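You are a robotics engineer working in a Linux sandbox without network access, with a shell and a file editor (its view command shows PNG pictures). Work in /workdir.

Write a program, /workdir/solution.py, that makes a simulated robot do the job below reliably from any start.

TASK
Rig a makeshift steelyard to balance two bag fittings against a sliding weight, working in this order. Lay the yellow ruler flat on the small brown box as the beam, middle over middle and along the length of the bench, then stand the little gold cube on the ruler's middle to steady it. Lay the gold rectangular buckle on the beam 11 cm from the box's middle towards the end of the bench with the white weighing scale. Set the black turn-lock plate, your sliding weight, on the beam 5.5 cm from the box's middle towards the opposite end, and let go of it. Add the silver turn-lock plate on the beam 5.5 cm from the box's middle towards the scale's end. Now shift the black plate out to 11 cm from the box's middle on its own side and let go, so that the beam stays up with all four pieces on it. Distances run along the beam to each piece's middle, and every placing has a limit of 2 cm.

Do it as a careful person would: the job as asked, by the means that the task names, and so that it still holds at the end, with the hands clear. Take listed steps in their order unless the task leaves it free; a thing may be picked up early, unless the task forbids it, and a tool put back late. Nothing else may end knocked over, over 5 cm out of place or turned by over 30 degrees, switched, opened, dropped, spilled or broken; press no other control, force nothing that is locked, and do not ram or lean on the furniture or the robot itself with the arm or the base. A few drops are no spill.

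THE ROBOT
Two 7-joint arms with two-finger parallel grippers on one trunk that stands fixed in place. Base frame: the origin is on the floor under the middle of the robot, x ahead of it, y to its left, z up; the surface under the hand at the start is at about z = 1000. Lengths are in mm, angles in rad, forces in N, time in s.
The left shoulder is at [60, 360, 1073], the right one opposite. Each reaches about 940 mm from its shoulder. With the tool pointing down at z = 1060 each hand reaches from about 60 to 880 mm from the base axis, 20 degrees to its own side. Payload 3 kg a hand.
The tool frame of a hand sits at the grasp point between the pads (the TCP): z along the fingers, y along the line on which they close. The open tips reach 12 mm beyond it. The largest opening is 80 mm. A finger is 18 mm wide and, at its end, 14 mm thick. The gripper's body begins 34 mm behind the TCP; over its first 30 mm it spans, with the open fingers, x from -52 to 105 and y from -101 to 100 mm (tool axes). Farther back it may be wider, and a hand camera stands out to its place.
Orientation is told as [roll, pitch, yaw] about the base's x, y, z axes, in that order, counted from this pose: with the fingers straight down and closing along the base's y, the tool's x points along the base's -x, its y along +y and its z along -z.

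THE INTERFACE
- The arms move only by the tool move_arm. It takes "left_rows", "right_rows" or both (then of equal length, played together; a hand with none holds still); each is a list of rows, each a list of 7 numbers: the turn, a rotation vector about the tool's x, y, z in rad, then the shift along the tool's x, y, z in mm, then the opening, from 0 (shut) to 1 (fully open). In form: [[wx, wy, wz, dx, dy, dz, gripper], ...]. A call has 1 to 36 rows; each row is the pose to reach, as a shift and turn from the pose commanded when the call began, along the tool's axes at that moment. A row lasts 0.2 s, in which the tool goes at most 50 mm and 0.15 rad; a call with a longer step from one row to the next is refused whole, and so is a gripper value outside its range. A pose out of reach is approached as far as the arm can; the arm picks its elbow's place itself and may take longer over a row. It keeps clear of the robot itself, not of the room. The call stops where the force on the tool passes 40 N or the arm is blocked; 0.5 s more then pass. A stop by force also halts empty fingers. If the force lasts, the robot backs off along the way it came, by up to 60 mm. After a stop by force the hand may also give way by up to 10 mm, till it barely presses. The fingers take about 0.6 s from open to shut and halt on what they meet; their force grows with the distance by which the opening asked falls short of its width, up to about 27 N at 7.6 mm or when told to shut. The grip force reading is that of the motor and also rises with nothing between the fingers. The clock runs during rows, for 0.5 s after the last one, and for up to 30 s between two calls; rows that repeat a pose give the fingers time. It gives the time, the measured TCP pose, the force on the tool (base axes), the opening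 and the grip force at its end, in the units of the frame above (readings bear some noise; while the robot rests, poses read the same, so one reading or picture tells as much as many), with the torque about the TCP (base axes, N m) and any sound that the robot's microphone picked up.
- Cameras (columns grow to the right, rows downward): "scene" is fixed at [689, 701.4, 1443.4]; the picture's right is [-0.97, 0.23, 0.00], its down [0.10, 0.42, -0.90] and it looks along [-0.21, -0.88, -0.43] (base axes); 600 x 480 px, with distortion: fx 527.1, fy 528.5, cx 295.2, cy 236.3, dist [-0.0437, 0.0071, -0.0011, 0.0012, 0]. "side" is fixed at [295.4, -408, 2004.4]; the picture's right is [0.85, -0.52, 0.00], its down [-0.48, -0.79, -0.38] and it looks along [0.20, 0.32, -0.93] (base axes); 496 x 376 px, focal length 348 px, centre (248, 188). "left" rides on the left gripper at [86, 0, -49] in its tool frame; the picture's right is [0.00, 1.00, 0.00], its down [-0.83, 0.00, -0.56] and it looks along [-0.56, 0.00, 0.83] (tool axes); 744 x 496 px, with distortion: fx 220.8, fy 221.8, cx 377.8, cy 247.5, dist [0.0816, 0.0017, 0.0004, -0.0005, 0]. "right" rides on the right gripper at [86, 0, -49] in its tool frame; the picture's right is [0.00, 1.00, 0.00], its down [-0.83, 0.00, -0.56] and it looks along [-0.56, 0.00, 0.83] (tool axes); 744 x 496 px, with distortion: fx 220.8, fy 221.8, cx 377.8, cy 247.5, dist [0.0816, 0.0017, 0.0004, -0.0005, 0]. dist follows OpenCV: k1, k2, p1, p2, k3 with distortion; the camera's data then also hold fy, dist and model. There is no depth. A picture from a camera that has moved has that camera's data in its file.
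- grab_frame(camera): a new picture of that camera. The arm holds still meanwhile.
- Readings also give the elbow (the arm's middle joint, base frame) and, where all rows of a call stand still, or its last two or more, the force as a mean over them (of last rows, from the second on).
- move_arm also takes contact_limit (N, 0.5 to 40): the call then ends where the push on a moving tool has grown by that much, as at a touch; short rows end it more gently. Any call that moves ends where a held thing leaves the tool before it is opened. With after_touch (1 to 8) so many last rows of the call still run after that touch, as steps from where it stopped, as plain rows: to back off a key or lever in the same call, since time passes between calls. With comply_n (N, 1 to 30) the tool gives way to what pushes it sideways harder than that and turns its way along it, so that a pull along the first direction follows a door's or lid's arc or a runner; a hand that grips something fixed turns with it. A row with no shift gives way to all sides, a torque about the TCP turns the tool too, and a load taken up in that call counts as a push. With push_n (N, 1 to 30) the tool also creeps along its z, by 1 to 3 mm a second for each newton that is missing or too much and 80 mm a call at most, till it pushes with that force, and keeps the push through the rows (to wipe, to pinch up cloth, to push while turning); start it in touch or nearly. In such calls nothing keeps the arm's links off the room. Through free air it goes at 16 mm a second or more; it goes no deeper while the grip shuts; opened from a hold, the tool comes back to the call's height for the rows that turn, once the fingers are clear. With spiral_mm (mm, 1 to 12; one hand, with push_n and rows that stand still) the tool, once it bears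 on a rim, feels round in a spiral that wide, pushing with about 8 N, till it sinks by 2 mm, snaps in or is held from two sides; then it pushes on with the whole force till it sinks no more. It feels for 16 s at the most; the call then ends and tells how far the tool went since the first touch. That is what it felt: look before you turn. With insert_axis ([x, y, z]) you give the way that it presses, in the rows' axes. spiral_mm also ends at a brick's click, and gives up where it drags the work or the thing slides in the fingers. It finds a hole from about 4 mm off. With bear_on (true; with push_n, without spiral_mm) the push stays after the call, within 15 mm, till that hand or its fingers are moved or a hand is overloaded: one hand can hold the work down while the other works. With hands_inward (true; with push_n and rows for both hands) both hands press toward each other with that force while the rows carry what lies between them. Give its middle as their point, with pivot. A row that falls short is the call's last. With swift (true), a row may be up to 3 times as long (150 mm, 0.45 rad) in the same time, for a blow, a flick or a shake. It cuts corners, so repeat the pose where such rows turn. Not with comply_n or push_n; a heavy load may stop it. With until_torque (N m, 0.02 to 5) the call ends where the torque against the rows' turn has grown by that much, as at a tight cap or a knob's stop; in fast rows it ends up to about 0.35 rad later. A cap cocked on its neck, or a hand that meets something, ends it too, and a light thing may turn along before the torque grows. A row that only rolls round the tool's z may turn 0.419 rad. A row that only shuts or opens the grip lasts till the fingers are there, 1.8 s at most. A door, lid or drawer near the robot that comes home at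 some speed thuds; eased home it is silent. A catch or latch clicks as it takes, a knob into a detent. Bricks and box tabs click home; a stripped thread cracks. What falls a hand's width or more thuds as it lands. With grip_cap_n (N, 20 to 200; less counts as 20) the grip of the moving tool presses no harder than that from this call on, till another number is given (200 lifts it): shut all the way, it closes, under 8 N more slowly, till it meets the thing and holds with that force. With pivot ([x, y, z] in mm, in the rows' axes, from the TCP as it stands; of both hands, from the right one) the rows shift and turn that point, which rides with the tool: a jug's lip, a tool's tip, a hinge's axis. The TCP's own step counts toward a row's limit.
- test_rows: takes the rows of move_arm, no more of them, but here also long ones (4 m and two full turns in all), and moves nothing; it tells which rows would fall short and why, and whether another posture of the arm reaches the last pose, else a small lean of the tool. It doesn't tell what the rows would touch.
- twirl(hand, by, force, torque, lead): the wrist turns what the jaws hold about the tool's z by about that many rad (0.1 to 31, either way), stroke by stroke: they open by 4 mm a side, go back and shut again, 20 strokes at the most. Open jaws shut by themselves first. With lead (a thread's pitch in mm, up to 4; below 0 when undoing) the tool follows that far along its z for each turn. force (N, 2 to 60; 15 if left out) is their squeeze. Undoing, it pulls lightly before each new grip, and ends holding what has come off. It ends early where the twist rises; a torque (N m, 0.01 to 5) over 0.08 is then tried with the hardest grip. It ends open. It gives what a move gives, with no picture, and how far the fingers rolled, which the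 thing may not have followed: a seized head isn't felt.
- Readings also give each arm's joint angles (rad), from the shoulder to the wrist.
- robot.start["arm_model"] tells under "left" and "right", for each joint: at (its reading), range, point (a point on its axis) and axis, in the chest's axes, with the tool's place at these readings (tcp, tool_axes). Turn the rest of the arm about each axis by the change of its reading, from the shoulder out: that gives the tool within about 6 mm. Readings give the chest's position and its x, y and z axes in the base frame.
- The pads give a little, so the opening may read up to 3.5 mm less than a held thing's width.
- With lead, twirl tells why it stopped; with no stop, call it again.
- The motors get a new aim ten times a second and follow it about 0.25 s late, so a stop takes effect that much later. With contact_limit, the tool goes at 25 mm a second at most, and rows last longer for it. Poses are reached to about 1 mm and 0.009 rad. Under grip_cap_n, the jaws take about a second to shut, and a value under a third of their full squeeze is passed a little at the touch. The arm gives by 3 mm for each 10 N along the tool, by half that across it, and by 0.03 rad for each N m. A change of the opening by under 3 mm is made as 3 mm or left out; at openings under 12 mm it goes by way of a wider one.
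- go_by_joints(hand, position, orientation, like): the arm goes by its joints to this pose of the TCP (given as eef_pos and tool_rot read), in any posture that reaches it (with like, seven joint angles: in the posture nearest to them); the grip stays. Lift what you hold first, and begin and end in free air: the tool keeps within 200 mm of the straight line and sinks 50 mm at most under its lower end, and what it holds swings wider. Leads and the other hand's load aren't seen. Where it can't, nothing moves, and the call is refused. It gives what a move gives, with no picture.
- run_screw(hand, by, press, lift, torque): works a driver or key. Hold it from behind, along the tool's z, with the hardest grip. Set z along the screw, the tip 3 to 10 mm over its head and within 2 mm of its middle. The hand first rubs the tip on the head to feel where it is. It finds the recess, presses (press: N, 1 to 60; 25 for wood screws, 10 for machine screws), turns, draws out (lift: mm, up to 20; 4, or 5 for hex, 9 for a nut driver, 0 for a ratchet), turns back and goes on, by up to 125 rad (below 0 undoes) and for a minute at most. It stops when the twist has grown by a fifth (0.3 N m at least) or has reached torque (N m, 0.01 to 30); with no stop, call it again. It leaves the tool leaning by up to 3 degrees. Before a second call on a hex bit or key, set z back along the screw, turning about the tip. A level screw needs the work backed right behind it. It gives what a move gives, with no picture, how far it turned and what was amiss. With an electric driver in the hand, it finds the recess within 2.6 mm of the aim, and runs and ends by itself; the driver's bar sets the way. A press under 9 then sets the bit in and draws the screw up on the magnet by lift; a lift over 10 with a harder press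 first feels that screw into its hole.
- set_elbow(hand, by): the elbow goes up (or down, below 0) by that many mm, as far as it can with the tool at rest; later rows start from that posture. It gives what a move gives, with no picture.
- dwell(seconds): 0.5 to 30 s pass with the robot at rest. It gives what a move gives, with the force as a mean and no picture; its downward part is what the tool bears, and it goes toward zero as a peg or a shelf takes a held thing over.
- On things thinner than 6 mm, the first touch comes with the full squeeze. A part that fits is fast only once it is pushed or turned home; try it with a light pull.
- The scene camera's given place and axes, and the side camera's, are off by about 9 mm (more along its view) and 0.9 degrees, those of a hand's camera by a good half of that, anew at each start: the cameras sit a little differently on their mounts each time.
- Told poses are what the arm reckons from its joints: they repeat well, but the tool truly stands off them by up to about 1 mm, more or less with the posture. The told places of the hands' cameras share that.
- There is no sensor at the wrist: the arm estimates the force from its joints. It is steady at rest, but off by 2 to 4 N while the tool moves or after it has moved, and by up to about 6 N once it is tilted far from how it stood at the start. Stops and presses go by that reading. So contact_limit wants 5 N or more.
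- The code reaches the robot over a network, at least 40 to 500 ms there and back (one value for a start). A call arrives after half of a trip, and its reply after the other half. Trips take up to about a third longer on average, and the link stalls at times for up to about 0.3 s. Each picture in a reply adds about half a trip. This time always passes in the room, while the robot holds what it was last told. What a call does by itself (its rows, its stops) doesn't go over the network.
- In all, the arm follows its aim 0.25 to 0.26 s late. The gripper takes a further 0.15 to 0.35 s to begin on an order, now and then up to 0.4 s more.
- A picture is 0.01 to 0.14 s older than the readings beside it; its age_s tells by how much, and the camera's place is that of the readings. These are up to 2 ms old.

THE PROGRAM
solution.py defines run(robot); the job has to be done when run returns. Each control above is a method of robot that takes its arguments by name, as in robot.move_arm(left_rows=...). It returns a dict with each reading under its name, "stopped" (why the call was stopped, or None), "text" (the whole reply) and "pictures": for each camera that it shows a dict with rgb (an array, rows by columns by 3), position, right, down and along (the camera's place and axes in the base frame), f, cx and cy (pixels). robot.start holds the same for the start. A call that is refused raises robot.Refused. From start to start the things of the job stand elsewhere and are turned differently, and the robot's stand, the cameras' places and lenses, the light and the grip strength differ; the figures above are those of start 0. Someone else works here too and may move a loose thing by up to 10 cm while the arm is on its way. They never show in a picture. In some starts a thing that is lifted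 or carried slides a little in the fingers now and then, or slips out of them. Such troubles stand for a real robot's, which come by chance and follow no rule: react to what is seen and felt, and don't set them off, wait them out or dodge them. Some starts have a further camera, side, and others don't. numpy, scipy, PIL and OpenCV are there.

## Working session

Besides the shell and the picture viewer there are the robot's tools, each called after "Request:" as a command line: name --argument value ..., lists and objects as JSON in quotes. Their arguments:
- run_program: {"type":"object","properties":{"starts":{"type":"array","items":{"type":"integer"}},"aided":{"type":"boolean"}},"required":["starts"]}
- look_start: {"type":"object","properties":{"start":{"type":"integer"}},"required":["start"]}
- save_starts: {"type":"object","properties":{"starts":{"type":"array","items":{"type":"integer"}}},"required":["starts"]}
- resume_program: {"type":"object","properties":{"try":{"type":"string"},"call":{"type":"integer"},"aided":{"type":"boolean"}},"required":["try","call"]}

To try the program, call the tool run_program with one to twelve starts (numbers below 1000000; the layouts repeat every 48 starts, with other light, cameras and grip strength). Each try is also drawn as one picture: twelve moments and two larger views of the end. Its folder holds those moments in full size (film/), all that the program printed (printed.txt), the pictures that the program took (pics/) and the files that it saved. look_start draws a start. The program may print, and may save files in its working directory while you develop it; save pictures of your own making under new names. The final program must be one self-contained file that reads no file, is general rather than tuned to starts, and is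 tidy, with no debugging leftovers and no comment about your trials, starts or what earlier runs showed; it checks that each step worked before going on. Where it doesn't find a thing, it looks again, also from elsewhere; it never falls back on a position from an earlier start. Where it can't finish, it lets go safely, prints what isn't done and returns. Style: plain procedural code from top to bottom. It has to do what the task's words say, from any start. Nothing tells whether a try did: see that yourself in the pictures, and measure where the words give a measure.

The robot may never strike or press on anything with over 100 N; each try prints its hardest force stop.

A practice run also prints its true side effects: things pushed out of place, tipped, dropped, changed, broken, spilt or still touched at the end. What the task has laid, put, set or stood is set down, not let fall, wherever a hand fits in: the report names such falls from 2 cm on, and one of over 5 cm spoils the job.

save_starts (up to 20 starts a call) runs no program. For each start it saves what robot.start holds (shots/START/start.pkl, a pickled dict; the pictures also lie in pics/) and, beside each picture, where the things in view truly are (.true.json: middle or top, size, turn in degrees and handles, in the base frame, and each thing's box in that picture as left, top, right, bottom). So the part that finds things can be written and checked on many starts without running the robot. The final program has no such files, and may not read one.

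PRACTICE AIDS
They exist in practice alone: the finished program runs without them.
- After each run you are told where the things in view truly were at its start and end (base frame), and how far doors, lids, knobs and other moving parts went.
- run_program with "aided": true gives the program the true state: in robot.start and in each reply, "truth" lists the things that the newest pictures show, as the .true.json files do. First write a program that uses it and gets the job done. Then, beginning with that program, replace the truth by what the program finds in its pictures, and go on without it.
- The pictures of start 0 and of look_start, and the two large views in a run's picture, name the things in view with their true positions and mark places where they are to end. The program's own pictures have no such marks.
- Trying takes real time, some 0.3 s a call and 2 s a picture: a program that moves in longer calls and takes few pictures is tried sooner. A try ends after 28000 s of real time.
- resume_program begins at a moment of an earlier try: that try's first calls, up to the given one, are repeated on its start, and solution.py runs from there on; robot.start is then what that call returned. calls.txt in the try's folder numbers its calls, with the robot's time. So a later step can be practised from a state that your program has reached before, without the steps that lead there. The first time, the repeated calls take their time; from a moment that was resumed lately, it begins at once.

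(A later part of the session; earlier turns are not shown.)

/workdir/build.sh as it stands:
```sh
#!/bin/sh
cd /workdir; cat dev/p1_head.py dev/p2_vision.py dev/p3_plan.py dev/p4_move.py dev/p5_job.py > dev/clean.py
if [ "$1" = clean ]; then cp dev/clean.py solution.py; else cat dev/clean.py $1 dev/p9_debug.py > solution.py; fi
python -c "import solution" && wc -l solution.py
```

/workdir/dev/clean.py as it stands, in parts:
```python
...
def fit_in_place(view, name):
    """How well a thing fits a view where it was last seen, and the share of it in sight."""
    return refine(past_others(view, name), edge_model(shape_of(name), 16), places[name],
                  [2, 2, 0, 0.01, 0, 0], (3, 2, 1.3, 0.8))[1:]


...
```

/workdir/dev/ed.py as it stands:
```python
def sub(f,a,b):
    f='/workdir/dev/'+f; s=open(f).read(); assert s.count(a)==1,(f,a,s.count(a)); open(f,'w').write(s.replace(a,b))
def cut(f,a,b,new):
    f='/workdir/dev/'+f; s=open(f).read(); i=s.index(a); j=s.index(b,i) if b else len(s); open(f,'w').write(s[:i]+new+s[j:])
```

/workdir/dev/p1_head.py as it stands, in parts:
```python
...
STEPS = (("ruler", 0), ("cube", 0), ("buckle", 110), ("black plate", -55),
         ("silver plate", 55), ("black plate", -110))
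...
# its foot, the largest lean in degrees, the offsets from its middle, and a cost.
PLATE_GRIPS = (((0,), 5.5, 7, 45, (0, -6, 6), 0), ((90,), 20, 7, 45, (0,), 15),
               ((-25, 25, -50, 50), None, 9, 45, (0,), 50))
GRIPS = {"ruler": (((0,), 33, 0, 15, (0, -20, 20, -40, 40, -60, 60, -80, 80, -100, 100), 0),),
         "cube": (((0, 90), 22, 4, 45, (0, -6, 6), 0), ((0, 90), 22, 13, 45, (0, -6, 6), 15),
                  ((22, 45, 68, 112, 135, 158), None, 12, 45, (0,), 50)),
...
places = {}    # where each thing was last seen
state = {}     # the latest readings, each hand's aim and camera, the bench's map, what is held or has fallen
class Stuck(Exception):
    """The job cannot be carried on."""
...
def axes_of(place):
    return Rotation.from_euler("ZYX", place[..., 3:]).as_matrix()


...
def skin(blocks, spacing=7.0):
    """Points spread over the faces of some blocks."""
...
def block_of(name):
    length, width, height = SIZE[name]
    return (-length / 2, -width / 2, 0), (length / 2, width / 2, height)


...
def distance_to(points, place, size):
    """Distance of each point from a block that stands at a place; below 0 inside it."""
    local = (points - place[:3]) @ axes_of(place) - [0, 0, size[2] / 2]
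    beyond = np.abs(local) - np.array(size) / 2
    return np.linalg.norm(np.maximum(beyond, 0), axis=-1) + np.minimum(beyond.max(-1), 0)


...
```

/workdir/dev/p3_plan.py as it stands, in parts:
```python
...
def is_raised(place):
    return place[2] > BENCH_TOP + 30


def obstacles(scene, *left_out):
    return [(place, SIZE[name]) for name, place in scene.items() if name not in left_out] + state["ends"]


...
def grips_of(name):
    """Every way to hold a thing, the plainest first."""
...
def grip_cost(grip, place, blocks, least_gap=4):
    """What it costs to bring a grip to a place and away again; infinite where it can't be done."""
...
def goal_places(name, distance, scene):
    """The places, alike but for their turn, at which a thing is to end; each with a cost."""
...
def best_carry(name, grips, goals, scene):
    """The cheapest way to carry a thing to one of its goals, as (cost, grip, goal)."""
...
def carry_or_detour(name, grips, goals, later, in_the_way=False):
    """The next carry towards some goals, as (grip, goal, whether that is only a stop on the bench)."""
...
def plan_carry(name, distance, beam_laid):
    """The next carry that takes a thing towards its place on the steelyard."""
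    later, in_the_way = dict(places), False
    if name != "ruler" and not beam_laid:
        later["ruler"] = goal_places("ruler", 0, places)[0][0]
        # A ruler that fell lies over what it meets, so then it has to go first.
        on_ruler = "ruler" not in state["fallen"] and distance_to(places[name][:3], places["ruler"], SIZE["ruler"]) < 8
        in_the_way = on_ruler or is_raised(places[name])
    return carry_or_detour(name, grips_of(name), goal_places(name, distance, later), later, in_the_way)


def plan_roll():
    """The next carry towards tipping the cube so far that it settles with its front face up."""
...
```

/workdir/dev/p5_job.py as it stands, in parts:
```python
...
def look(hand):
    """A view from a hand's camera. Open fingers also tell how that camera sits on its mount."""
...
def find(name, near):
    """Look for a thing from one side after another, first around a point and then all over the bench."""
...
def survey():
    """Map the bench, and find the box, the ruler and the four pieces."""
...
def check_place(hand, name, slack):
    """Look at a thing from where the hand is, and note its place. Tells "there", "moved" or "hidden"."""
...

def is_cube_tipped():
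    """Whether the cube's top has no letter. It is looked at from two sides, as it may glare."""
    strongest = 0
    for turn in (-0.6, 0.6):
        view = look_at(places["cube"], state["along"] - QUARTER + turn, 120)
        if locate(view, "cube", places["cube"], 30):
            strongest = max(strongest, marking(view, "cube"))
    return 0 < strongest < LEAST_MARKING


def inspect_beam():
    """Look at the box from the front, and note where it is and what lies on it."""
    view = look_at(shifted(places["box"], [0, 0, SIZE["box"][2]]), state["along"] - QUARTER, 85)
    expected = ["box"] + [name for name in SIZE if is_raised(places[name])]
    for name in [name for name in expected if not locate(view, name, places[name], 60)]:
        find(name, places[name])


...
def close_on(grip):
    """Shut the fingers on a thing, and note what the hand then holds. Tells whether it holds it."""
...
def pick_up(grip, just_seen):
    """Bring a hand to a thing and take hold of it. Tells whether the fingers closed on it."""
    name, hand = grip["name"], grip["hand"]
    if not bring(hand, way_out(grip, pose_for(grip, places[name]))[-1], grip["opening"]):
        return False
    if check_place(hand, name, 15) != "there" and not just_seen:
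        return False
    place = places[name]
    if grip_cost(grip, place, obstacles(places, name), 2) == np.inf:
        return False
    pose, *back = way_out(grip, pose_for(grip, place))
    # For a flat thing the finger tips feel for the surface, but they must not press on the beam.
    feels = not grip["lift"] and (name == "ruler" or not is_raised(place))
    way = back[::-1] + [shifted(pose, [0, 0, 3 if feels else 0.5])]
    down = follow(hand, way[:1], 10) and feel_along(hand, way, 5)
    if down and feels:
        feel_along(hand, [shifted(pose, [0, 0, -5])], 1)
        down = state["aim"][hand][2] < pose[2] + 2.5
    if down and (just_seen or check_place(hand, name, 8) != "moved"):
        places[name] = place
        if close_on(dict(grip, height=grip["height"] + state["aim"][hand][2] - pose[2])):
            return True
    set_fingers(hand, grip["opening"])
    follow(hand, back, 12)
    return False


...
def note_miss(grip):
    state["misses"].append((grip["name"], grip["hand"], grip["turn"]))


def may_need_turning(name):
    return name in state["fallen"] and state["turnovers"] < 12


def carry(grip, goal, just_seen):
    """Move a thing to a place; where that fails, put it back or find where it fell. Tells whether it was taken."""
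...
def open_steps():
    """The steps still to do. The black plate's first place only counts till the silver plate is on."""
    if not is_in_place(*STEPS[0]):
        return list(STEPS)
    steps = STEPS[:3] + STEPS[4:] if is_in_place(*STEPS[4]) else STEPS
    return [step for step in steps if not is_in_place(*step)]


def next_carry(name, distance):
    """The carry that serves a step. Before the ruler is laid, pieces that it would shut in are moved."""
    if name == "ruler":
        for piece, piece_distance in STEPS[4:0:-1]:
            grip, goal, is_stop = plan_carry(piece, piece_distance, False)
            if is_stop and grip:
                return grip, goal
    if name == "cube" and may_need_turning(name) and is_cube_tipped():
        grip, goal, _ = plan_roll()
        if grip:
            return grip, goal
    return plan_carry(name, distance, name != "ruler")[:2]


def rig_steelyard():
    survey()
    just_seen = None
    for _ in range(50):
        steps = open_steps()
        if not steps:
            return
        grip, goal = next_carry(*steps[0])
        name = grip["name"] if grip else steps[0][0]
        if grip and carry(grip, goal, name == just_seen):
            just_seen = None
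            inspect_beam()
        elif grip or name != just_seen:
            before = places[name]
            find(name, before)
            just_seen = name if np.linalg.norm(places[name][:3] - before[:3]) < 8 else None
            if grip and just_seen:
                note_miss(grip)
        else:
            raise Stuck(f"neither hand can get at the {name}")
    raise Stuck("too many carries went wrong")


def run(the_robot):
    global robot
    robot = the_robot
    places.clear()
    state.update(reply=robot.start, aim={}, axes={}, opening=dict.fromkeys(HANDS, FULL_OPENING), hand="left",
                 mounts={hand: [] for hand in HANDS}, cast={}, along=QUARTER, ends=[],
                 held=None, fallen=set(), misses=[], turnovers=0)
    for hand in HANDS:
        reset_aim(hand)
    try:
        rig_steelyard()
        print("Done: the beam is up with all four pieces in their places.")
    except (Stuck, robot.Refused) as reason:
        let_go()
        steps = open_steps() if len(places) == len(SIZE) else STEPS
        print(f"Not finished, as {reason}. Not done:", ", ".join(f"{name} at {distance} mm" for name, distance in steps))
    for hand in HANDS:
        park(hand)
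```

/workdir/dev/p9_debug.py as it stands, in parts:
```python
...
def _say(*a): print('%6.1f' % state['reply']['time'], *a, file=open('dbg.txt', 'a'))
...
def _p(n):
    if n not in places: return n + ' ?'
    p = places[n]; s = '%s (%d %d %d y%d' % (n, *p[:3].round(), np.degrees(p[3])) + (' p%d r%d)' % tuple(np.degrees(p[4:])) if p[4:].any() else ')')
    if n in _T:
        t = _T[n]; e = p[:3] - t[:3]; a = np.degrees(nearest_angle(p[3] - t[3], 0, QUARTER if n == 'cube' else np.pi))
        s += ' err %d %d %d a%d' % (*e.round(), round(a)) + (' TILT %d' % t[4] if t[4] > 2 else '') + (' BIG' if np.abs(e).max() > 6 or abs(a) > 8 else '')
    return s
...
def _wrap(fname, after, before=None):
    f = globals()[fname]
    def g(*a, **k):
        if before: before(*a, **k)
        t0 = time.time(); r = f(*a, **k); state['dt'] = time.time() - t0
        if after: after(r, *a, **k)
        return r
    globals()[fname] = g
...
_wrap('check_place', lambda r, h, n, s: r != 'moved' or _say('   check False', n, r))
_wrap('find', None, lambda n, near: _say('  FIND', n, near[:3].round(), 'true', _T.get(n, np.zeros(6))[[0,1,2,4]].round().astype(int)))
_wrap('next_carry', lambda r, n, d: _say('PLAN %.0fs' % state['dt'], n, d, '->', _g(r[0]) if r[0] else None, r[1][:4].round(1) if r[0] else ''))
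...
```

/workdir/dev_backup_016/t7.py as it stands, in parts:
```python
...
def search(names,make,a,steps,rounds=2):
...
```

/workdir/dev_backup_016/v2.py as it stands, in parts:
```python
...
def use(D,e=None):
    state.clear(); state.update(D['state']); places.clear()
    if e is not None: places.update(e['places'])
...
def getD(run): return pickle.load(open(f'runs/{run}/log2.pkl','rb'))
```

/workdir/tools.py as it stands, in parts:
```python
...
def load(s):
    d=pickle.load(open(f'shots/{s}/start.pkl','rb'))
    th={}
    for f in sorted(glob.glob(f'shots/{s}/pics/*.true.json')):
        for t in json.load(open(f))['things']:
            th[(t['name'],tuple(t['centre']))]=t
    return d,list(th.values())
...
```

```bash
cd /workdir && python - <<'E'
import pickle, numpy as np
R=pickle.load(open('dev/bottom.pkl','rb'))
f=lambda r:'%s %s #%d true %.0f old %.2f seen %.2f fit %.2f d %.0f lean %.2f'%r
print(len(R));print('moved'); [print(' ',f(r)) for r in R if r[3]>6]
print('false'); [print(' ',f(r)) for r in R if r[3]<=6 and (r[7]>8 or r[7]<0 and r[4]<0.2 and r[5]>0.55)]
E
```

```text
505
moved
  silver plate 16_start37 #25 true 66 old 0.02 seen 0.67 fit 0.45 d 69 lean 0.00
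  cube 16_start4 #14 true 57 old 0.10 seen 1.00 fit 0.45 d 64 lean -0.18
  cube 19_start34 #30 true 65 old 0.03 seen 1.00 fit 0.62 d 64 lean -0.00
  buckle 19_start59 #9 true 51 old 0.03 seen 1.00 fit 0.00 d -1 lean -0.00
  buckle 19_start68 #21 true 91 old 0.00 seen 1.00 fit 0.54 d 93 lean 0.00
false
  buckle 18_start71 #28 true 1 old 0.12 seen 1.00 fit 0.00 d -1 lean 0.00
  silver plate 19_start53 #31 true 1 old 0.36 seen 0.89 fit 0.39 d 56 lean -0.27
  cube 20_start3 #14 true 2 old 0.26 seen 1.00 fit 0.44 d 129 lean -0.44
  cube 20_start3 #18 true 4 old 0.29 seen 1.00 fit 0.42 d 55 lean -0.43
  silver plate 20_start71 #77 true 1 old 0.45 seen 0.51 fit 0.39 d 103 lean 0.00
  silver plate 20_start71 #81 true 2 old 0.47 seen 0.54 fit 0.38 d 104 lean 0.00
  silver plate 20_start71 #85 true 1 old 0.47 seen 0.52 fit 0.36 d 103 lean 0.00
  silver plate 20_start71 #101 true 4 old 0.43 seen 0.53 fit 0.38 d 104 lean 0.00
  cube 24_start13 #55 true 4 old 0.23 seen 1.00 fit 0.36 d 17 lean -0.44
  cube 24_start2 #35 true 1 old 0.19 seen 1.00 fit 0.00 d -1 lean -0.44
  cube 24_start5 #42 true 2 old 0.26 seen 1.00 fit 0.43 d 64 lean -0.44
  cube 24_start5 #48 true 1 old 0.28 seen 1.00 fit 0.44 d 65 lean -0.43
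  cube 24_start5 #54 true 2 old 0.27 seen 1.00 fit 0.50 d 62 lean -0.43
  cube 24_start5 #60 true 1 old 0.37 seen 1.00 fit 0.50 d 31 lean -0.43
  cube 24_start5 #66 true 1 old 0.27 seen 1.00 fit 0.47 d 64 lean -0.44
  cube 24_start5 #72 true 1 old 0.28 seen 1.00 fit 0.47 d 63 lean -0.43
  cube 24_start5 #78 true 1 old 0.31 seen 1.00 fit 0.52 d 61 lean -0.43
  cube 24_start5 #84 true 2 old 0.26 seen 1.00 fit 0.52 d 63 lean -0.43
  cube 24_start5 #90 true 1 old 0.27 seen 1.00 fit 0.50 d 63 lean -0.44
  cube 24_start5 #96 true 2 old 0.33 seen 1.00 fit 0.50 d 61 lean -0.43
  cube 24_start5 #102 true 1 old 0.36 seen 1.00 fit 0.52 d 37 lean -0.43
  cube 24_start5 #108 true 2 old 0.30 seen 1.00 fit 0.52 d 40 lean -0.44
  cube 24_start5 #114 true 1 old 0.24 seen 1.00 fit 0.51 d 62 lean -0.43
  cube 24_start5 #120 true 1 old 0.27 seen 1.00 fit 0.44 d 104 lean -0.44
  cube 24_start5 #126 true 1 old 0.33 seen 1.00 fit 0.52 d 29 lean -0.44
  cube 24_start5 #132 true 1 old 0.22 seen 1.00 fit 0.52 d 62 lean -0.44
  cube 24_start5 #138 true 1 old 0.41 seen 1.00 fit 0.51 d 31 lean -0.44
  cube 24_start5 #144 true 1 old 0.22 seen 1.00 fit 0.52 d 62 lean -0.43
  cube 24_start5 #150 true 1 old 0.33 seen 1.00 fit 0.52 d 61 lean -0.44
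  cube 24_start5 #156 true 1 old 0.20 seen 1.00 fit 0.52 d 62 lean -0.43
  cube 24_start71 #11 true 1 old 0.19 seen 1.00 fit 0.40 d 52 lean -0.44
  cube 24_start71 #38 true 0 old 0.41 seen 1.00 fit 0.42 d 81 lean -0.44
```

```bash
cd /workdir && python - <<'E'
exec(open('dev/ed.py').read())
sub('p5_job.py','''    if check_place(hand, name, 15) != "there" and not just_seen:
        return False
    place = places[name]
''','''    place = places[name]
    if check_place(hand, name, 15) == "there":
        place = places[name]
    elif not just_seen:
        return False
''')
sub('p5_job.py','''    if down and (just_seen or check_place(hand, name, 8) != "moved"):
        places[name] = place
        if close_on(dict(grip, height=grip["height"] + state["aim"][hand][2] - pose[2])):
''','''    if down and (just_seen or not has_gone(hand, name)):
        places[name] = place
        if close_on(dict(grip, height=grip["height"] + max(0.5, state["aim"][hand][2] - pose[2]))):
''')
sub('p5_job.py','''def is_cube_tipped():''','''def has_gone(hand, name):
    """Whether a thing is no longer between a hand's open fingers."""
    if name == "ruler":
        return check_place(hand, name, 8) == "moved"
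    fit, seen = fit_in_place(look(hand), name)
    return fit < 0.15 and seen > 0.5


def is_cube_tipped():''')
sub('p5_job.py','''        name = grip["name"] if grip else steps[0][0]
''','''        name = grip["name"] if grip else steps[0][0]
        before = places[name]
''')
sub('p5_job.py','''            before = places[name]
            find(name, before)
''','''            find(name, places[name])
''')
sub('p9_debug.py',"_wrap('find', None,","_wrap('has_gone', lambda r, h, n: r and _say('   check False gone', _p(n)))\n_wrap('find', None,")
E
cat > dev/cover.py <<'E'
import sys
exec(open('/workdir/dev/v2.py').read())
D=getD('024_start34'); rs=np.random.RandomState(int(sys.argv[1])); N=int(sys.argv[2])
def scene(name):
    use(D); state['misses']=[]; state['fallen']=set(); state['along']=QUARTER
    bx,by=rs.uniform(570,770),rs.uniform(-100,100)
    places['box']=np.array([bx,by,1000,QUARTER,0,0]); places['ruler']=np.array([bx,by,1070,QUARTER,0,0])
    order=[('cube',0),('buckle',110),('black plate',-55),('silver plate',55)]
    d=dict(order)[name]
    for n,dd in order:
        if n==name: break
        places[n]=np.array([bx,by+dd,1073,QUARTER,0,0])
    if name=='black plate' and rs.rand()<0.5:
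        places['silver plate']=np.array([bx,by+55,1073,QUARTER,0,0]); d=rs.uniform(-110,-55)
    while True:
        p=np.array([bx+rs.uniform(-75,15),by+d+rs.normal(0,14),1000,QUARTER+(rs.normal(0,.1) if rs.rand()<.6 else rs.uniform(-1.6,1.6)),0,0])
        g=distance_to(skin([block_of(name)],3)@axes_of(p).T+p[:3],places['box'],SIZE['box']).min()
        if g>0: break
    places[name]=p; return g
res={}
for i in range(N):
    name=PIECES[i%4]; g=scene(name); t=time.time(); bl=obstacles(places,name)
    ok=next((gr for gr in grips_of(name) if grip_cost(gr,places[name],bl)<np.inf),None)
    res.setdefault(name,[]).append(ok is not None)
    if not ok: print(name,'box',places['box'][:2].round(),'rel',(places[name]-places['box'])[:2].round(),'yaw %d gap %.0f'%(np.degrees(places[name][3]),g),flush=True)
print({k:(sum(v),len(v)) for k,v in res.items()})
E
time (python dev/cover.py 1 80 > /tmp/c1.txt & python dev/cover.py 2 80 > /tmp/c2.txt; wait); cat /tmp/c1.txt /tmp/c2.txt | sort
```

```text
black plate box [588. -32.] rel [-26. -93.] yaw 90 gap 32
black plate box [598.  45.] rel [   5. -100.] yaw 81 gap 37
black plate box [613. -35.] rel [  8. -84.] yaw 98 gap 21
black plate box [627.  -4.] rel [  4. -66.] yaw 114 gap 2
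black plate box [631.  67.] rel [-11. -74.] yaw 27 gap 12
black plate box [635. -58.] rel [ -13. -123.] yaw 69 gap 58
black plate box [639. -10.] rel [ -9. -82.] yaw 79 gap 19
black plate box [659.  66.] rel [-14. -93.] yaw 81 gap 31
black plate box [666.  -5.] rel [-39. -61.] yaw 0 gap 7
black plate box [676. -91.] rel [-56. -29.] yaw 78 gap 3
black plate box [678.  18.] rel [ -6. -73.] yaw 89 gap 12
black plate box [719.  16.] rel [-27. -82.] yaw 84 gap 20
black plate box [727. -14.] rel [-12. -70.] yaw 83 gap 7
black plate box [735.  27.] rel [-34. -66.] yaw 38 gap 2
black plate box [736.  15.] rel [-49. -52.] yaw 93 gap 1
black plate box [739. -52.] rel [ -0. -75.] yaw 104 gap 11
black plate box [741. -61.] rel [ -2. -72.] yaw 54 gap 6
black plate box [742. -17.] rel [-35. -57.] yaw 0 gap 3
black plate box [746. -95.] rel [-13. -67.] yaw 95 gap 5
black plate box [751. -73.] rel [-19. -76.] yaw 97 gap 14
black plate box [752.  86.] rel [-19. -85.] yaw 69 gap 21
black plate box [762.  61.] rel [-33. -76.] yaw 88 gap 15
buckle box [581. -16.] rel [-14. 109.] yaw 109 gap 42
buckle box [607. -31.] rel [-39.  77.] yaw 35 gap 14
buckle box [611. -50.] rel [ -8. 117.] yaw 92 gap 53
buckle box [619.   1.] rel [-14.  93.] yaw 4 gap 33
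buckle box [627. -88.] rel [-12.  95.] yaw 98 gap 30
buckle box [659.  52.] rel [-18. 114.] yaw 107 gap 48
buckle box [678.  22.] rel [-1. 94.] yaw 92 gap 31
buckle box [718.  31.] rel [ -3. 103.] yaw 91 gap 40
buckle box [722.  74.] rel [-30.  90.] yaw 31 gap 23
buckle box [725.   1.] rel [ 11. 120.] yaw 99 gap 55
buckle box [729. -11.] rel [ -5. 127.] yaw 53 gap 58
buckle box [746.  44.] rel [-11. 105.] yaw 58 gap 36
buckle box [750.  35.] rel [14. 96.] yaw 89 gap 34
buckle box [760.  25.] rel [  0. 119.] yaw 92 gap 56
buckle box [763.  13.] rel [ -8. 119.] yaw 100 gap 53
cube box [646. -97.] rel [-51.  15.] yaw 75 gap 3
silver plate box [572.  26.] rel [-33.  72.] yaw 7 gap 17
silver plate box [574.  50.] rel [-49.  42.] yaw 86 gap 0
silver plate box [575.   4.] rel [-18.  71.] yaw 90 gap 10
silver plate box [591. -56.] rel [-44.  62.] yaw 93 gap 1
silver plate box [592.  27.] rel [-3. 69.] yaw 94 gap 7
silver plate box [611. -14.] rel [-21.  65.] yaw 97 gap 3
silver plate box [620.  70.] rel [-38.  64.] yaw 41 gap 6
silver plate box [631. -64.] rel [-46.  70.] yaw 42 gap 15
silver plate box [638.   5.] rel [-7. 71.] yaw 87 gap 9
silver plate box [671. -35.] rel [-52.  60.] yaw 93 gap 2
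silver plate box [678. -99.] rel [-19.  69.] yaw 71 gap 5
silver plate box [695.  75.] rel [-36.  76.] yaw 109 gap 13
silver plate box [703. -88.] rel [ 2. 65.] yaw 159 gap 4
silver plate box [708.  96.] rel [-53.  64.] yaw 94 gap 5
silver plate box [711.  23.] rel [ 2. 71.] yaw 98 gap 8
silver plate box [745. -14.] rel [-19.  67.] yaw 80 gap 4
silver plate box [749. -14.] rel [12. 71.] yaw 98 gap 8
silver plate box [768. -10.] rel [-42.  65.] yaw 84 gap 2
silver plate box [768. -60.] rel [-19.  75.] yaw 88 gap 14
{'cube': (19, 20), 'buckle': (11, 20), 'black plate': (10, 20), 'silver plate': (11, 20)}
{'cube': (20, 20), 'buckle': (14, 20), 'black plate': (8, 20), 'silver plate': (10, 20)}
real	1m4.462s
user	2m3.147s
sys	0m0.262s
```

```bash
cd /workdir && python - <<'E'
s=open('dev/cover.py').read()
s=s.replace("places[name]=p; return g","[places.pop(n) for n in list(places) if n!='box']; places[name]=p; return g")
open('dev/cover2.py','w').write(s)
E
time (python dev/cover2.py 1 120 > /tmp/c1.txt & python dev/cover2.py 2 120 > /tmp/c2.txt; wait); cat /tmp/c1.txt /tmp/c2.txt | sort
python - <<'E'
import glob,re,numpy as np
# where slipped things landed, relative to the box
out=[]
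for f in sorted(glob.glob('/workdir/runs/0[12]*_start*/dbg.txt')):
    L=open(f).read().split('\n'); sl=False; box=None
    for l in L:
        m=re.search(r'box \((\d+) (-?\d+)',l)
        if m: box=np.array([int(m[1]),int(m[2])])
        if 'left the tool' in l: sl=True
        m=re.search(r'FIND (.*?) \[.*true \[(.*)\]',l)
        if m and sl:
            sl=False; t=np.array(m[2].split(),int)
            if m[1]!='ruler': out.append((m[1],*(t[:2]-box),t[2],t[3],f.split('/')[3]))
print(len(out))
for o in sorted(out):
    if abs(o[1])<110 and abs(o[2])<170: print(*o)
E
```

```text
cube box [584.  -5.] rel [-50.   8.] yaw 78 gap 2
cube box [646. -97.] rel [-51.  15.] yaw 75 gap 3
cube box [654. -48.] rel [-47.  -3.] yaw 86 gap 1
cube box [680. -97.] rel [-48.  -9.] yaw 79 gap 0
silver plate box [703. -88.] rel [ 2. 65.] yaw 159 gap 4
{'cube': (28, 30), 'buckle': (30, 30), 'black plate': (30, 30), 'silver plate': (29, 30)}
{'cube': (28, 30), 'buckle': (30, 30), 'black plate': (30, 30), 'silver plate': (30, 30)}
real	0m21.183s
user	0m40.052s
sys	0m0.145s
Traceback (most recent call last):
  File "<stdin>", line 12, in <module>
ValueError: invalid literal for int() with base 10: '768.'
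```

```bash
cd /workdir && cat > dev/landed.py <<'E'
import glob,re,numpy as np
out=[]
for f in sorted(glob.glob('/workdir/runs/0[1-9]*_start*/dbg.txt')):
    L=open(f).read().split('\n'); sl=False; box=None
    for l in L:
        m=re.search(r'box \((\d+) (-?\d+)',l)
        if m: box=np.array([int(m[1]),int(m[2])])
        if 'left the tool' in l: sl=True
        m=re.search(r'FIND (.*?) \[.*true \[(.*?)\]',l)
        if m and sl:
            sl=False; t=np.array(m[2].split(),float).astype(int)
            if m[1]!='ruler': out.append((m[1],*(t[:2]-box),t[2],t[-1],f.split('/')[3]))
print(len(out))
for o in sorted(out):
    if abs(o[1])<110 and abs(o[2])<170: print(*o)
E
python dev/landed.py
```

```text
Traceback (most recent call last):
  File "/workdir/dev/landed.py", line 12, in <module>
    if m[1]!='ruler': out.append((m[1],*(t[:2]-box),t[2],t[-1],f.split('/')[3]))
                                         ~~~~~^~~~
TypeError: unsupported operand type(s) for -: 'int' and 'NoneType'
```

```bash
cd /workdir && sed -i 's/if m and sl:/if m and sl and box is not None:/' dev/landed.py && python dev/landed.py
```

```text
64
black plate -100 -56 1000 0 017_start59
black plate -99 -55 1000 0 017_start59
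black plate -98 5 1000 0 017_start59
black plate -97 -57 1000 0 017_start59
black plate -93 91 1000 0 013_start29
black plate -92 90 1000 0 013_start29
black plate -92 157 1000 0 019_start57
black plate -91 91 1000 0 013_start29
black plate -90 84 1000 0 017_start59
black plate 0 -107 1073 0 019_start59
black plate 0 -101 1073 0 024_start57
buckle -107 115 1000 0 018_start60
buckle -68 109 1000 0 024_start71
buckle -51 168 1000 0 013_start29
buckle -30 86 1000 0 017_start53
buckle -2 100 1073 0 018_start71
buckle 87 95 1000 0 017_start57
cube -102 -1 1000 0 013_start18
cube -97 -160 1000 0 019_start34
cube -87 -23 1000 0 016_start35
cube -81 -82 1000 0 018_start71
cube -61 -126 1000 0 017_start57
cube -46 0 1000 0 024_start34
silver plate -106 51 1000 0 013_start29
```

```bash
cd /workdir && python - <<'E'
exec(open('dev/ed.py').read())
sub('p1_head.py','((90,), 20, 7, 45, (0,), 15),','((90,), 20, 7, 45, (0, -4, 4), 15),')
sub('p1_head.py','(((0, 90), 22, 4, 45, (0, -6, 6), 0), ((0, 90), 22, 13,','(((0, 90), 22, 4, 45, (0, -6, 6, -11, 11), 0), ((0, 90), 22, 13,')
cut('p5_job.py','def next_carry(','def run(','''def next_carry(name, distance):
    """The carry that serves a step. Before the ruler is laid, pieces that it would shut in are moved."""
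    if name == "ruler":
        shuts_in = False
        for piece, piece_distance in STEPS[4:0:-1]:
            grip, goal, is_stop = plan_carry(piece, piece_distance, False)
            if is_stop and grip:
                return grip, goal
            shuts_in = shuts_in or not grip and is_raised(places[name])
        return carry_or_detour(name, grips_of(name), goal_places(name, distance, places), places, shuts_in)[:2]
    if name == "cube" and may_need_turning(name) and is_cube_tipped():
        grip, goal, _ = plan_roll()
        if grip:
            return grip, goal
    return plan_carry(name, distance, True)[:2]


def rig_steelyard():
    survey()
    just_seen, shut_in = None, {"ruler"}
    for _ in range(50):
        steps = open_steps()
        if not steps:
            return
        grip, goal = next_carry(*steps[0])
        name = grip["name"] if grip else steps[0][0]
        before = places[name]
        if grip and carry(grip, goal, name == just_seen):
            just_seen = None
            inspect_beam()
        elif grip or name != just_seen:
            find(name, places[name])
            just_seen = name if np.linalg.norm(places[name][:3] - before[:3]) < 8 else None
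            if grip and just_seen:
                note_miss(grip)
        elif name not in shut_in:
            # The steelyard has to come down and be rigged anew, as after a fall of the ruler.
            shut_in.add(name)
            state["fallen"].add("ruler")
        else:
            raise Stuck(f"neither hand can get at the {name}")
    raise Stuck("too many carries went wrong")


''')
sub('p3_plan.py','''    """The next carry that takes a thing towards its place on the steelyard."""
    later, in_the_way = dict(places), False
    if name != "ruler" and not beam_laid:
''','''    """The next carry that takes a piece towards its place on the steelyard."""
    later, in_the_way = dict(places), False
    if not beam_laid:
''')
E
time (python dev/cover2.py 1 120 > /tmp/c1.txt & python dev/cover2.py 2 120 > /tmp/c2.txt; wait); cat /tmp/c1.txt /tmp/c2.txt | sort
cat > dev/p8_shut.py <<'E'

# test: let a piece go on the bench under the beam before the ruler is laid, and skip the move out
_next0 = next_carry
def next_carry(name, distance):
    if not state.get("planted"):
        state["planted"] = True
        piece = ("silver plate", "buckle", "cube", "black plate")[int(places["ruler"][0] + places["cube"][1]) % 4]
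        rel = {"silver plate": (-8, 72), "buckle": (-3, 100), "cube": (-48, 3), "black plate": (-10, -78)}[piece]
        goals = [(np.r_[places["box"][:3] + [*rel, 0], state["along"] + k * np.pi, 0, 0], 0) for k in (0, 1)]
        _, grip, goal = best_carry(piece, grips_of(piece), goals, places)
        _say("PLANT", piece, bool(grip))
        if grip:
            state["skip"] = piece
            return grip, goal
    if name == "ruler" and state.get("skip") and not is_raised(places["ruler"]):
        return carry_or_detour(name, grips_of(name), goal_places(name, distance, places), places)[:2]
    state["skip"] = None
    return _next0(name, distance)
E
./build.sh dev/p8_shut.py
```

```text
{'cube': (30, 30), 'buckle': (30, 30), 'black plate': (30, 30), 'silver plate': (30, 30)}
{'cube': (30, 30), 'buckle': (30, 30), 'black plate': (30, 30), 'silver plate': (30, 30)}
1279 solution.py
real	0m21.706s
user	0m41.608s
sys	0m0.180s
```

Request:
run_program --starts '[1,6,9,12,20,27]' --aided true

```text
start 1: the program ran to its end; ended at 306 s after 117 calls; force stops 0; side effects: none; picture: runs/026_start1/film.png
truly, at the start (base frame, mm): ruler middle [572.0, -208.0, 1001.0], turned -90.0 degrees; small brown box middle [720.0, 0.0, 1035.0], turned -90.0 degrees; letter die middle [735.0, -414.0, 1011.0], turned -40.0 degrees; buckle middle [559.0, 202.0, 1002.0], turned -134.0 degrees; turn-lock plate middle [640.0, 250.0, 1008.0], turned -90.0 degrees; turn-lock plate middle [560.0, 10.0, 1008.0], turned -90.0 degrees; counting scale tare key middle [603.0, 538.0, 1050.0], slid to -0.0 (shut 0.0, open 2.0); sample key middle [603.0, 566.0, 1050.0], slid to -0.0 (shut 0.0, open 2.0); eyelet box middle [785.0, 650.0, 1170.0], turned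 -87.0 degrees; zip stop box middle [785.0, 650.0, 1126.0], turned -93.0 degrees
truly, at the end (base frame, mm): ruler middle [720.0, -4.0, 1071.0], turned -91.0 degrees; small brown box middle [720.0, 0.0, 1035.0], turned -90.0 degrees; letter die middle [721.0, 0.0, 1084.0], turned -1.0 degrees; buckle middle [721.0, 111.0, 1075.0], turned -91.0 degrees; turn-lock plate middle [719.0, -112.0, 1081.0], turned -91.0 degrees; turn-lock plate middle [723.0, 54.0, 1081.0], turned -92.0 degrees; counting scale tare key middle [603.0, 538.0, 1050.0], slid to -0.0 (shut 0.0, open 2.0); parcel tape roll middle [670.0, -750.0, 1072.0], turned 91.0 degrees; eyelet box middle [785.0, 650.0, 1170.0], turned -87.0 degrees; counting scale pan middle [758.0, 670.0, 1099.0], slid to 0.5 (shut -2.0, open 12.0); zip stop box middle [785.0, 650.0, 1126.0], turned -93.0 degrees
truly, parts that move: counting scale tare key slides from 0 (shut) to 2 (open) mm: -0 at the start, -0 to -0 on the way, -0 at the end; sample key slides from 0 (shut) to 2 (open) mm: -0 at the start, -0 to -0 on the way, -0 at the end; counting scale pan slides from -2 (shut) to 12 (open) mm: 0.5 at the start, 0.5 to 0.5 on the way, 0.5 at the end
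Done: the beam is up with all four pieces in their places.

start 6: the program ran to its end; ended at 376 s after 168 calls; force stops 0; side effects: none; picture: runs/026_start6/film.png
truly, at the start (base frame, mm): ruler middle [508.0, -364.0, 1001.0], turned -90.0 degrees; small brown box middle [670.0, 0.0, 1035.0], turned -90.0 degrees; letter die middle [728.0, -313.0, 1011.0], turned -41.0 degrees; buckle middle [513.0, 162.0, 1002.0], turned 63.0 degrees; turn-lock plate middle [590.0, 250.0, 1008.0], turned -90.0 degrees; turn-lock plate middle [510.0, 10.0, 1008.0], turned -90.0 degrees; counting scale tare key middle [553.0, 538.0, 1050.0], slid to -0.0 (shut 0.0, open 2.0); sample key middle [553.0, 566.0, 1050.0], slid to -0.0 (shut 0.0, open 2.0)
truly, at the end (base frame, mm): ruler middle [733.0, -29.0, 1071.0], turned 90.0 degrees; small brown box middle [732.0, -29.0, 1035.0], turned -94.0 degrees; letter die middle [734.0, -28.0, 1084.0], turned 0.0 degrees; buckle middle [733.0, 81.0, 1075.0], turned 90.0 degrees; turn-lock plate middle [737.0, -140.0, 1081.0], turned -89.0 degrees; turn-lock plate middle [733.0, 26.0, 1081.0], turned -90.0 degrees; parcel tape roll middle [620.0, -750.0, 1072.0], turned 91.0 degrees; counting scale pan middle [708.0, 670.0, 1099.0], slid to 0.5 (shut -2.0, open 12.0); counting scale middle [680.0, 670.0, 1040.0], turned -90.0 degrees; parcel tape roll middle [620.0, -750.0, 1024.0], turned 37.0 degrees
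truly, parts that move: counting scale tare key slides from 0 (shut) to 2 (open) mm: -0 at the start, -0 to -0 on the way, -0 at the end; sample key slides from 0 (shut) to 2 (open) mm: -0 at the start, -0 to -0 on the way, -0 at the end; counting scale pan slides from -2 (shut) to 12 (open) mm: 0.5 at the start, 0.5 to 0.5 on the way, 0.5 at the end
Done: the beam is up with all four pieces in their places.

start 9: the program ran to its end; ended at 631 s after 271 calls; force stops 0; side effects: none; picture: runs/026_start9/film.png
truly, at the start (base frame, mm): ruler middle [606.0, -528.0, 1001.0], turned -90.0 degrees; small brown box middle [670.0, -50.0, 1035.0], turned -90.0 degrees; letter die middle [605.0, -182.0, 1011.0], turned 72.0 degrees; buckle middle [716.0, 146.0, 1002.0], turned 136.0 degrees; turn-lock plate middle [590.0, 200.0, 1008.0], turned -90.0 degrees; turn-lock plate middle [510.0, -40.0, 1008.0], turned -90.0 degrees
truly, at the end (base frame, mm): ruler middle [672.0, -49.0, 1071.0], turned 90.0 degrees; small brown box middle [670.0, -50.0, 1035.0], turned -90.0 degrees; letter die middle [672.0, -49.0, 1084.0], turned 90.0 degrees; buckle middle [675.0, 64.0, 1075.0], turned -90.0 degrees; turn-lock plate middle [675.0, -161.0, 1081.0], turned 90.0 degrees; turn-lock plate middle [674.0, 4.0, 1081.0], turned -90.0 degrees; counting scale middle [680.0, 620.0, 1040.0], turned -90.0 degrees; parcel tape roll middle [620.0, -800.0, 1072.0], turned 91.0 degrees
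truly, parts that move: counting scale tare key slides from 0 (shut) to 2 (open) mm: -0 at the start, -0 to -0 on the way, -0 at the end; sample key slides from 0 (shut) to 2 (open) mm: -0 at the start, -0 to -0 on the way, -0 at the end; counting scale pan slides from -2 (shut) to 12 (open) mm: 0.5 at the start, 0.5 to 0.5 on the way, 0.5 at the end
Done: the beam is up with all four pieces in their places.

start 12: the program ran to its end; ended at 411 s after 162 calls; force stops 0; side effects: none; picture: runs/026_start12/film.png
truly, at the start (base frame, mm): ruler middle [626.0, -269.0, 1001.0], turned -90.0 degrees; small brown box middle [670.0, 0.0, 1035.0], turned -90.0 degrees; letter die middle [801.0, -26.0, 1011.0], turned 104.0 degrees; buckle middle [472.0, 206.0, 1002.0], turned -35.0 degrees; turn-lock plate middle [590.0, 250.0, 1008.0], turned -90.0 degrees; turn-lock plate middle [510.0, 10.0, 1008.0], turned -90.0 degrees; counting scale tare key middle [553.0, 538.0, 1050.0], slid to -0.0 (shut 0.0, open 2.0); sample key middle [553.0, 566.0, 1050.0], slid to -0.0 (shut 0.0, open 2.0); order sheet middle [970.0, -270.0, 1000.0], its own corners [[892.0, -435.0, 1000.0], [1099.0, -398.0, 1000.0], [1048.0, -106.0, 1000.0], [841.0, -142.0, 1000.0]], 100% lying open; eyelet box middle [735.0, 650.0, 1170.0], turned -87.0 degrees; zip stop box middle [735.0, 650.0, 1126.0], turned -93.0 degrees; counting scale pan middle [708.0, 670.0, 1099.0], slid to 0.5 (shut -2.0, open 12.0)
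truly, at the end (base frame, mm): ruler middle [668.0, 0.0, 1071.0], turned -90.0 degrees; small brown box middle [670.0, 0.0, 1035.0], turned -90.0 degrees; letter die middle [666.0, 0.0, 1084.0], turned 0.0 degrees; buckle middle [665.0, 110.0, 1075.0], turned 91.0 degrees; turn-lock plate middle [672.0, -108.0, 1081.0], turned -89.0 degrees; turn-lock plate middle [669.0, 56.0, 1081.0], turned -90.0 degrees; parcel tape roll middle [620.0, -750.0, 1072.0], turned 91.0 degrees; parcel tape roll middle [620.0, -750.0, 1024.0], turned 37.0 degrees
truly, parts that move: counting scale tare key slides from 0 (shut) to 2 (open) mm: -0 at the start, -0 to -0 on the way, -0 at the end; sample key slides from 0 (shut) to 2 (open) mm: -0 at the start, -0 to -0 on the way, -0 at the end; counting scale pan slides from -2 (shut) to 12 (open) mm: 0.5 at the start, 0.5 to 0.5 on the way, 0.5 at the end
Done: the beam is up with all four pieces in their places.

start 20: the program ran to its end; ended at 284 s after 119 calls; force stops 0; side effects: none; picture: runs/026_start20/film.png
truly, at the start (base frame, mm): ruler middle [583.0, -241.0, 1001.0], turned -90.0 degrees; small brown box middle [720.0, 0.0, 1035.0], turned -90.0 degrees; letter die middle [808.0, -298.0, 1011.0], turned -100.0 degrees; buckle middle [554.0, 173.0, 1002.0], turned 164.0 degrees; turn-lock plate middle [640.0, 250.0, 1008.0], turned -90.0 degrees; turn-lock plate middle [560.0, 10.0, 1008.0], turned -90.0 degrees; counting scale tare key middle [603.0, 538.0, 1050.0], slid to -0.0 (shut 0.0, open 2.0); sample key middle [603.0, 566.0, 1050.0], slid to -0.0 (shut 0.0, open 2.0); eyelet box middle [785.0, 650.0, 1170.0], turned -87.0 degrees; zip stop box middle [785.0, 650.0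, 1126.0], turned -93.0 degrees; counting scale pan middle [758.0, 670.0, 1099.0], slid to 0.5 (shut -2.0, open 12.0); counting scale middle [730.0, 670.0, 1040.0], turned -90.0 degrees
truly, at the end (base frame, mm): ruler middle [720.0, -4.0, 1071.0], turned -90.0 degrees; small brown box middle [720.0, 0.0, 1035.0], turned -90.0 degrees; letter die middle [721.0, 0.0, 1084.0], turned -89.0 degrees; buckle middle [720.0, 112.0, 1075.0], turned 90.0 degrees; turn-lock plate middle [720.0, -111.0, 1081.0], turned -91.0 degrees; turn-lock plate middle [720.0, 55.0, 1081.0], turned -90.0 degrees; parcel tape roll middle [670.0, -750.0, 1072.0], turned 91.0 degrees; parcel tape roll middle [670.0, -750.0, 1024.0], turned 37.0 degrees
truly, parts that move: counting scale tare key slides from 0 (shut) to 2 (open) mm: -0 at the start, -0 to -0 on the way, -0 at the end; sample key slides from 0 (shut) to 2 (open) mm: -0 at the start, -0 to -0 on the way, -0 at the end; counting scale pan slides from -2 (shut) to 12 (open) mm: 0.5 at the start, 0.5 to 0.5 on the way, 0.5 at the end
Done: the beam is up with all four pieces in their places.

start 27: the program ran to its end; ended at 690 s after 268 calls; force stops 0; side effects: none; picture: runs/026_start27/film.png
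truly, at the start (base frame, mm): ruler middle [586.0, -412.0, 1001.0], turned -90.0 degrees; small brown box middle [720.0, 50.0, 1035.0], turned -90.0 degrees; letter die middle [805.0, -162.0, 1011.0], turned -163.0 degrees; buckle middle [739.0, 144.0, 1002.0], turned 101.0 degrees; turn-lock plate middle [640.0, 300.0, 1008.0], turned -90.0 degrees; turn-lock plate middle [560.0, 60.0, 1008.0], turned -90.0 degrees; counting scale tare key middle [603.0, 588.0, 1050.0], slid to -0.0 (shut 0.0, open 2.0); sample key middle [603.0, 616.0, 1050.0], slid to -0.0 (shut 0.0, open 2.0)
truly, at the end (base frame, mm): ruler middle [720.0, 49.0, 1071.0], turned 90.0 degrees; small brown box middle [720.0, 50.0, 1035.0], turned -90.0 degrees; letter die middle [720.0, 50.0, 1084.0], turned -90.0 degrees; buckle middle [720.0, 161.0, 1075.0], turned -90.0 degrees; turn-lock plate middle [723.0, -61.0, 1081.0], turned -89.0 degrees; turn-lock plate middle [721.0, 107.0, 1081.0], turned 91.0 degrees; counting scale tare key middle [603.0, 588.0, 1050.0], slid to -0.0 (shut 0.0, open 2.0); sample key middle [603.0, 616.0, 1050.0], slid to -0.0 (shut 0.0, open 2.0); parcel tape roll middle [670.0, -700.0, 1072.0], turned 91.0 degrees; parcel tape roll middle [670.0, -700.0, 1024.0], turned 37.0 degrees; eyelet box middle [785.0, 700.0, 1170.0], turned -87.0 degrees
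truly, parts that move: counting scale tare key slides from 0 (shut) to 2 (open) mm: -0 at the start, -0 to -0 on the way, -0 at the end; sample key slides from 0 (shut) to 2 (open) mm: -0 at the start, -0 to -0 on the way, -0 at the end; counting scale pan slides from -2 (shut) to 12 (open) mm: 0.5 at the start, 0.5 to 0.5 on the way, 0.5 at the end
Done: the beam is up with all four pieces in their places.
```

```bash
cd /workdir && for s in 1 6 9 12 20 27; do echo == $s; grep -E "PLAN|STOP|False|FIND" runs/026_start$s/dbg.txt | cut -c1-100 | sed 's/\[.*//' | head -40; done
```

```text
== 1
  38.5 PLANT silver plate True
  38.5 PLAN 1s ruler 0 -> silver plate left turn 180 lean -20 off 0 lift 7 
  77.5    check False silver plate moved
  77.5   pick False w 23.7  silver plate (614 -11 1000 y85) err -4 -3 0 a0
  77.5   FIND silver plate 
  86.8 PLAN 0s ruler 0 -> ruler right turn 0 lean 0 off 0 lift 0 
 127.7 PLAN 0s cube 0 -> cube right turn 270 lean 0 off 0 lift 4 
 156.9 PLAN 0s buckle 110 -> buckle left turn 270 lean 0 off 0 lift 0 
 193.1 PLAN 0s black plate -55 -> black plate left turn 180 lean -10 off 0 lift 7 
 227.1 PLAN 3s silver plate 55 -> silver plate left turn 270 lean -15 off 0 lift 7 
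 256.6 PLAN 0s black plate -110 -> black plate right turn 0 lean 0 off 0 lift 7 
== 6
  35.0 PLANT silver plate True
  35.0 PLAN 1s ruler 0 -> silver plate right turn 0 lean 10 off 0 lift 7 
  94.5   FIND box 
  98.3 PLAN 0s ruler 0 -> ruler right turn 180 lean 0 off 0 lift 0 
 116.1    STOP stopped in row 7 (right hand): the held thing left the tool; the commanded pose is no
 118.2   set False
 118.2   set False
 120.9   FIND ruler 
 139.5 PLAN 0s ruler 0 -> ruler right turn 180 lean 0 off 0 lift 0 
 177.3 PLAN 0s cube 0 -> cube right turn 270 lean 0 off 0 lift 4 
 202.2 PLAN 0s buckle 110 -> buckle left turn 270 lean 0 off 0 lift 0 
 242.3 PLAN 1s black plate -55 -> black plate right turn 0 lean -15 off 0 lift 7 
 289.0 PLAN 3s silver plate 55 -> silver plate left turn 270 lean -15 off 0 lift 7 
 331.7 PLAN 0s black plate -110 -> black plate right turn 0 lean 0 off 0 lift 7 
== 9
  35.7 PLANT black plate True
  35.7 PLAN 3s ruler 0 -> black plate right turn 0 lean -20 off 0 lift 7 
  99.2 PLAN 0s ruler 0 -> ruler right turn 180 lean 0 off 0 lift 0 
 141.0 PLAN 5s cube 0 -> cube right turn 90 lean 45 off 0 lift 4 
 185.0 PLAN 1s buckle 110 -> buckle left turn 90 lean -5 off -8 lift 0 
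 229.5 PLAN 3s black plate -55 -> None 
 229.5   FIND black plate 
 241.4 PLAN 3s black plate -55 -> None 
 241.4 PLAN 4s ruler 0 -> buckle left turn 0 lean 0 off 0 lift 0 
 274.8 PLAN 7s ruler 0 -> cube right turn 270 lean 0 off 0 lift 4 
 304.8    STOP stopped in row 11 (right hand): the held thing left the tool; the commanded pose is n
 307.6   set False
 307.6   set False
 310.6   FIND cube 
 317.5 PLAN 4s ruler 0 -> ruler right turn 180 lean 0 off 0 lift 0 
 353.7 PLAN 2s ruler 0 -> black plate right turn 180 lean 15 off 0 lift 7 
 371.2    STOP stopped in row 28 (right hand): the held thing left the tool; the commanded pose is n
 377.5   set False
 377.5   set False
 380.5   FIND black plate 
 391.9 PLAN 0s ruler 0 -> ruler right turn 180 lean 0 off 0 lift 0 
 432.2   FACE tipped False cube (532 -120 1000 y90) err 1 1 0 a1
 432.2 PLAN 7s cube 0 -> cube right turn 270 lean 0 off 0 lift 4 
 435.6    check False cube moved
 435.6   pick False w 39.9  cube (585 -126 1000 y89) err 2 0 0 a-1
 435.6   FIND cube 
 446.5   FACE tipped False cube (626 -129 1000 y90) err 2 1 0 a1
 446.5 PLAN 9s cube 0 -> cube right turn 270 lean -25 off 0 lift 4 
 474.2 PLAN 0s buckle 110 -> buckle left turn 0 lean 0 off 0 lift 0 
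 531.8 PLAN 0s black plate -55 -> black plate right turn 0 lean 0 off 0 lift 7 
 569.1 PLAN 0s silver plate 55 -> silver plate right turn 0 lean 0 off 0 lift 7 
 597.4 PLAN 0s black plate -110 -> black plate right turn 0 lean 0 off 0 lift 7 
== 12
  39.6 PLANT silver plate True
  39.6 PLAN 1s ruler 0 -> silver plate right turn 0 lean 10 off 0 lift 7 
  83.1    STOP stopped in row 7 (right hand): the held thing left the tool; the commanded pose is no
  85.2   set False
  85.2   set False
  88.3   FIND silver plate 
 100.6 PLAN 0s ruler 0 -> ruler right turn 0 lean 0 off 0 lift 0 
 137.7 PLAN 0s cube 0 -> cube right turn 180 lean 10 off 0 lift 4 
 176.7 PLAN 0s buckle 110 -> buckle left turn 180 lean 0 off 0 lift 0 
 206.1    STOP stopped in row 14 (left hand): the held thing left the tool; the commanded pose is no
 209.8   set False
 209.8   set False
 212.4   FIND buckle 
 225.2 PLAN 3s buckle 110 -> buckle left turn 90 lean 20 off 0 lift 0 
 272.5 PLAN 0s black plate -55 -> black plate left turn 180 lean 0 off 0 lift 7 
 305.4 PLAN 4s silver plate 55 -> silver plate left turn 270 lean -15 off 0 lift 7 
 321.9    STOP stopped in row 4 (left hand): the held thing left the tool; the commanded pose is now
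 323.4   set False
 323.4   set False
 327.1   FIND silver plate 
 336.4 PLAN 1s silver plate 55 -> silver plate left turn 270 lean -10 off 0 lift 7 
 363.2 PLAN 0s black plate -110 -> black plate right turn 0 lean 0 off 0 lift 7 
== 20
  34.5 PLANT black plate True
  34.5 PLAN 2s ruler 0 -> black plate right turn 0 lean -20 off 0 lift 7 
  67.8   pick False w 23.8  black plate (641 250 1000 y91) err 1 0 0 a1
  67.8   FIND black plate 
  83.4 PLAN 0s ruler 0 -> ruler right turn 0 lean 0 off 0 lift 0 
 121.2 PLAN 0s cube 0 -> cube right turn 270 lean 0 off 0 lift 4 
 146.5 PLAN 0s buckle 110 -> buckle left turn 180 lean 0 off 0 lift 0 
 184.1 PLAN 0s black plate -55 -> black plate left turn 180 lean -10 off 0 lift 7 
 215.8 PLAN 0s silver plate 55 -> silver plate left turn 180 lean 0 off 0 lift 7 
 243.2 PLAN 0s black plate -110 -> black plate right turn 270 lean 0 off 0 lift 7 
== 27
  40.4 PLANT silver plate True
  40.4 PLAN 1s ruler 0 -> silver plate left turn 180 lean 15 off 0 lift 7 
 116.6 PLAN 0s ruler 0 -> ruler right turn 180 lean 0 off -20 lift 0 
 144.7   pick False w 51.0  ruler (586 -413 1000 y89) err -85 44 0 a0 BIG
 144.7   FIND ruler 
 157.2 PLAN 0s ruler 0 -> ruler right turn 180 lean 0 off -20 lift 0 
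 210.0 PLAN 0s cube 0 -> cube right turn 270 lean -10 off 0 lift 4 
 240.2 PLAN 2s buckle 110 -> None 
 240.2   FIND buckle 
 290.8 PLAN 2s buckle 110 -> None 
 290.8 PLAN 6s ruler 0 -> cube left turn 270 lean 0 off 0 lift 4 
 327.5 PLAN 5s ruler 0 -> ruler left turn 0 lean 0 off 0 lift 0 
 368.9 PLAN 2s ruler 0 -> silver plate left turn 180 lean 15 off 0 lift 7 
 376.9   pick False w 24.0  silver plate (713 123 1000 y272) err 2 2 0 a3 TILT 10
 376.9   FIND silver plate 
 386.6 PLAN 2s ruler 0 -> silver plate left turn 0 lean -20 off 0 lift 7 
 430.2 PLAN 2s ruler 0 -> buckle left turn 180 lean 0 off -10 lift 0 
 469.6 PLAN 0s ruler 0 -> ruler left turn 0 lean 0 off 0 lift 0 
 510.1 PLAN 0s cube 0 -> cube left turn 270 lean 0 off 0 lift 4 
 535.2 PLAN 0s buckle 110 -> buckle left turn 90 lean 0 off 0 lift 0 
 570.7 PLAN 0s black plate -55 -> black plate left turn 180 lean 0 off 0 lift 7 
 603.5 PLAN 0s silver plate 55 -> silver plate left turn 0 lean 0 off 0 lift 7 
 636.5 PLAN 0s black plate -110 -> black plate right turn 0 lean 0 off 0 lift 7 
```

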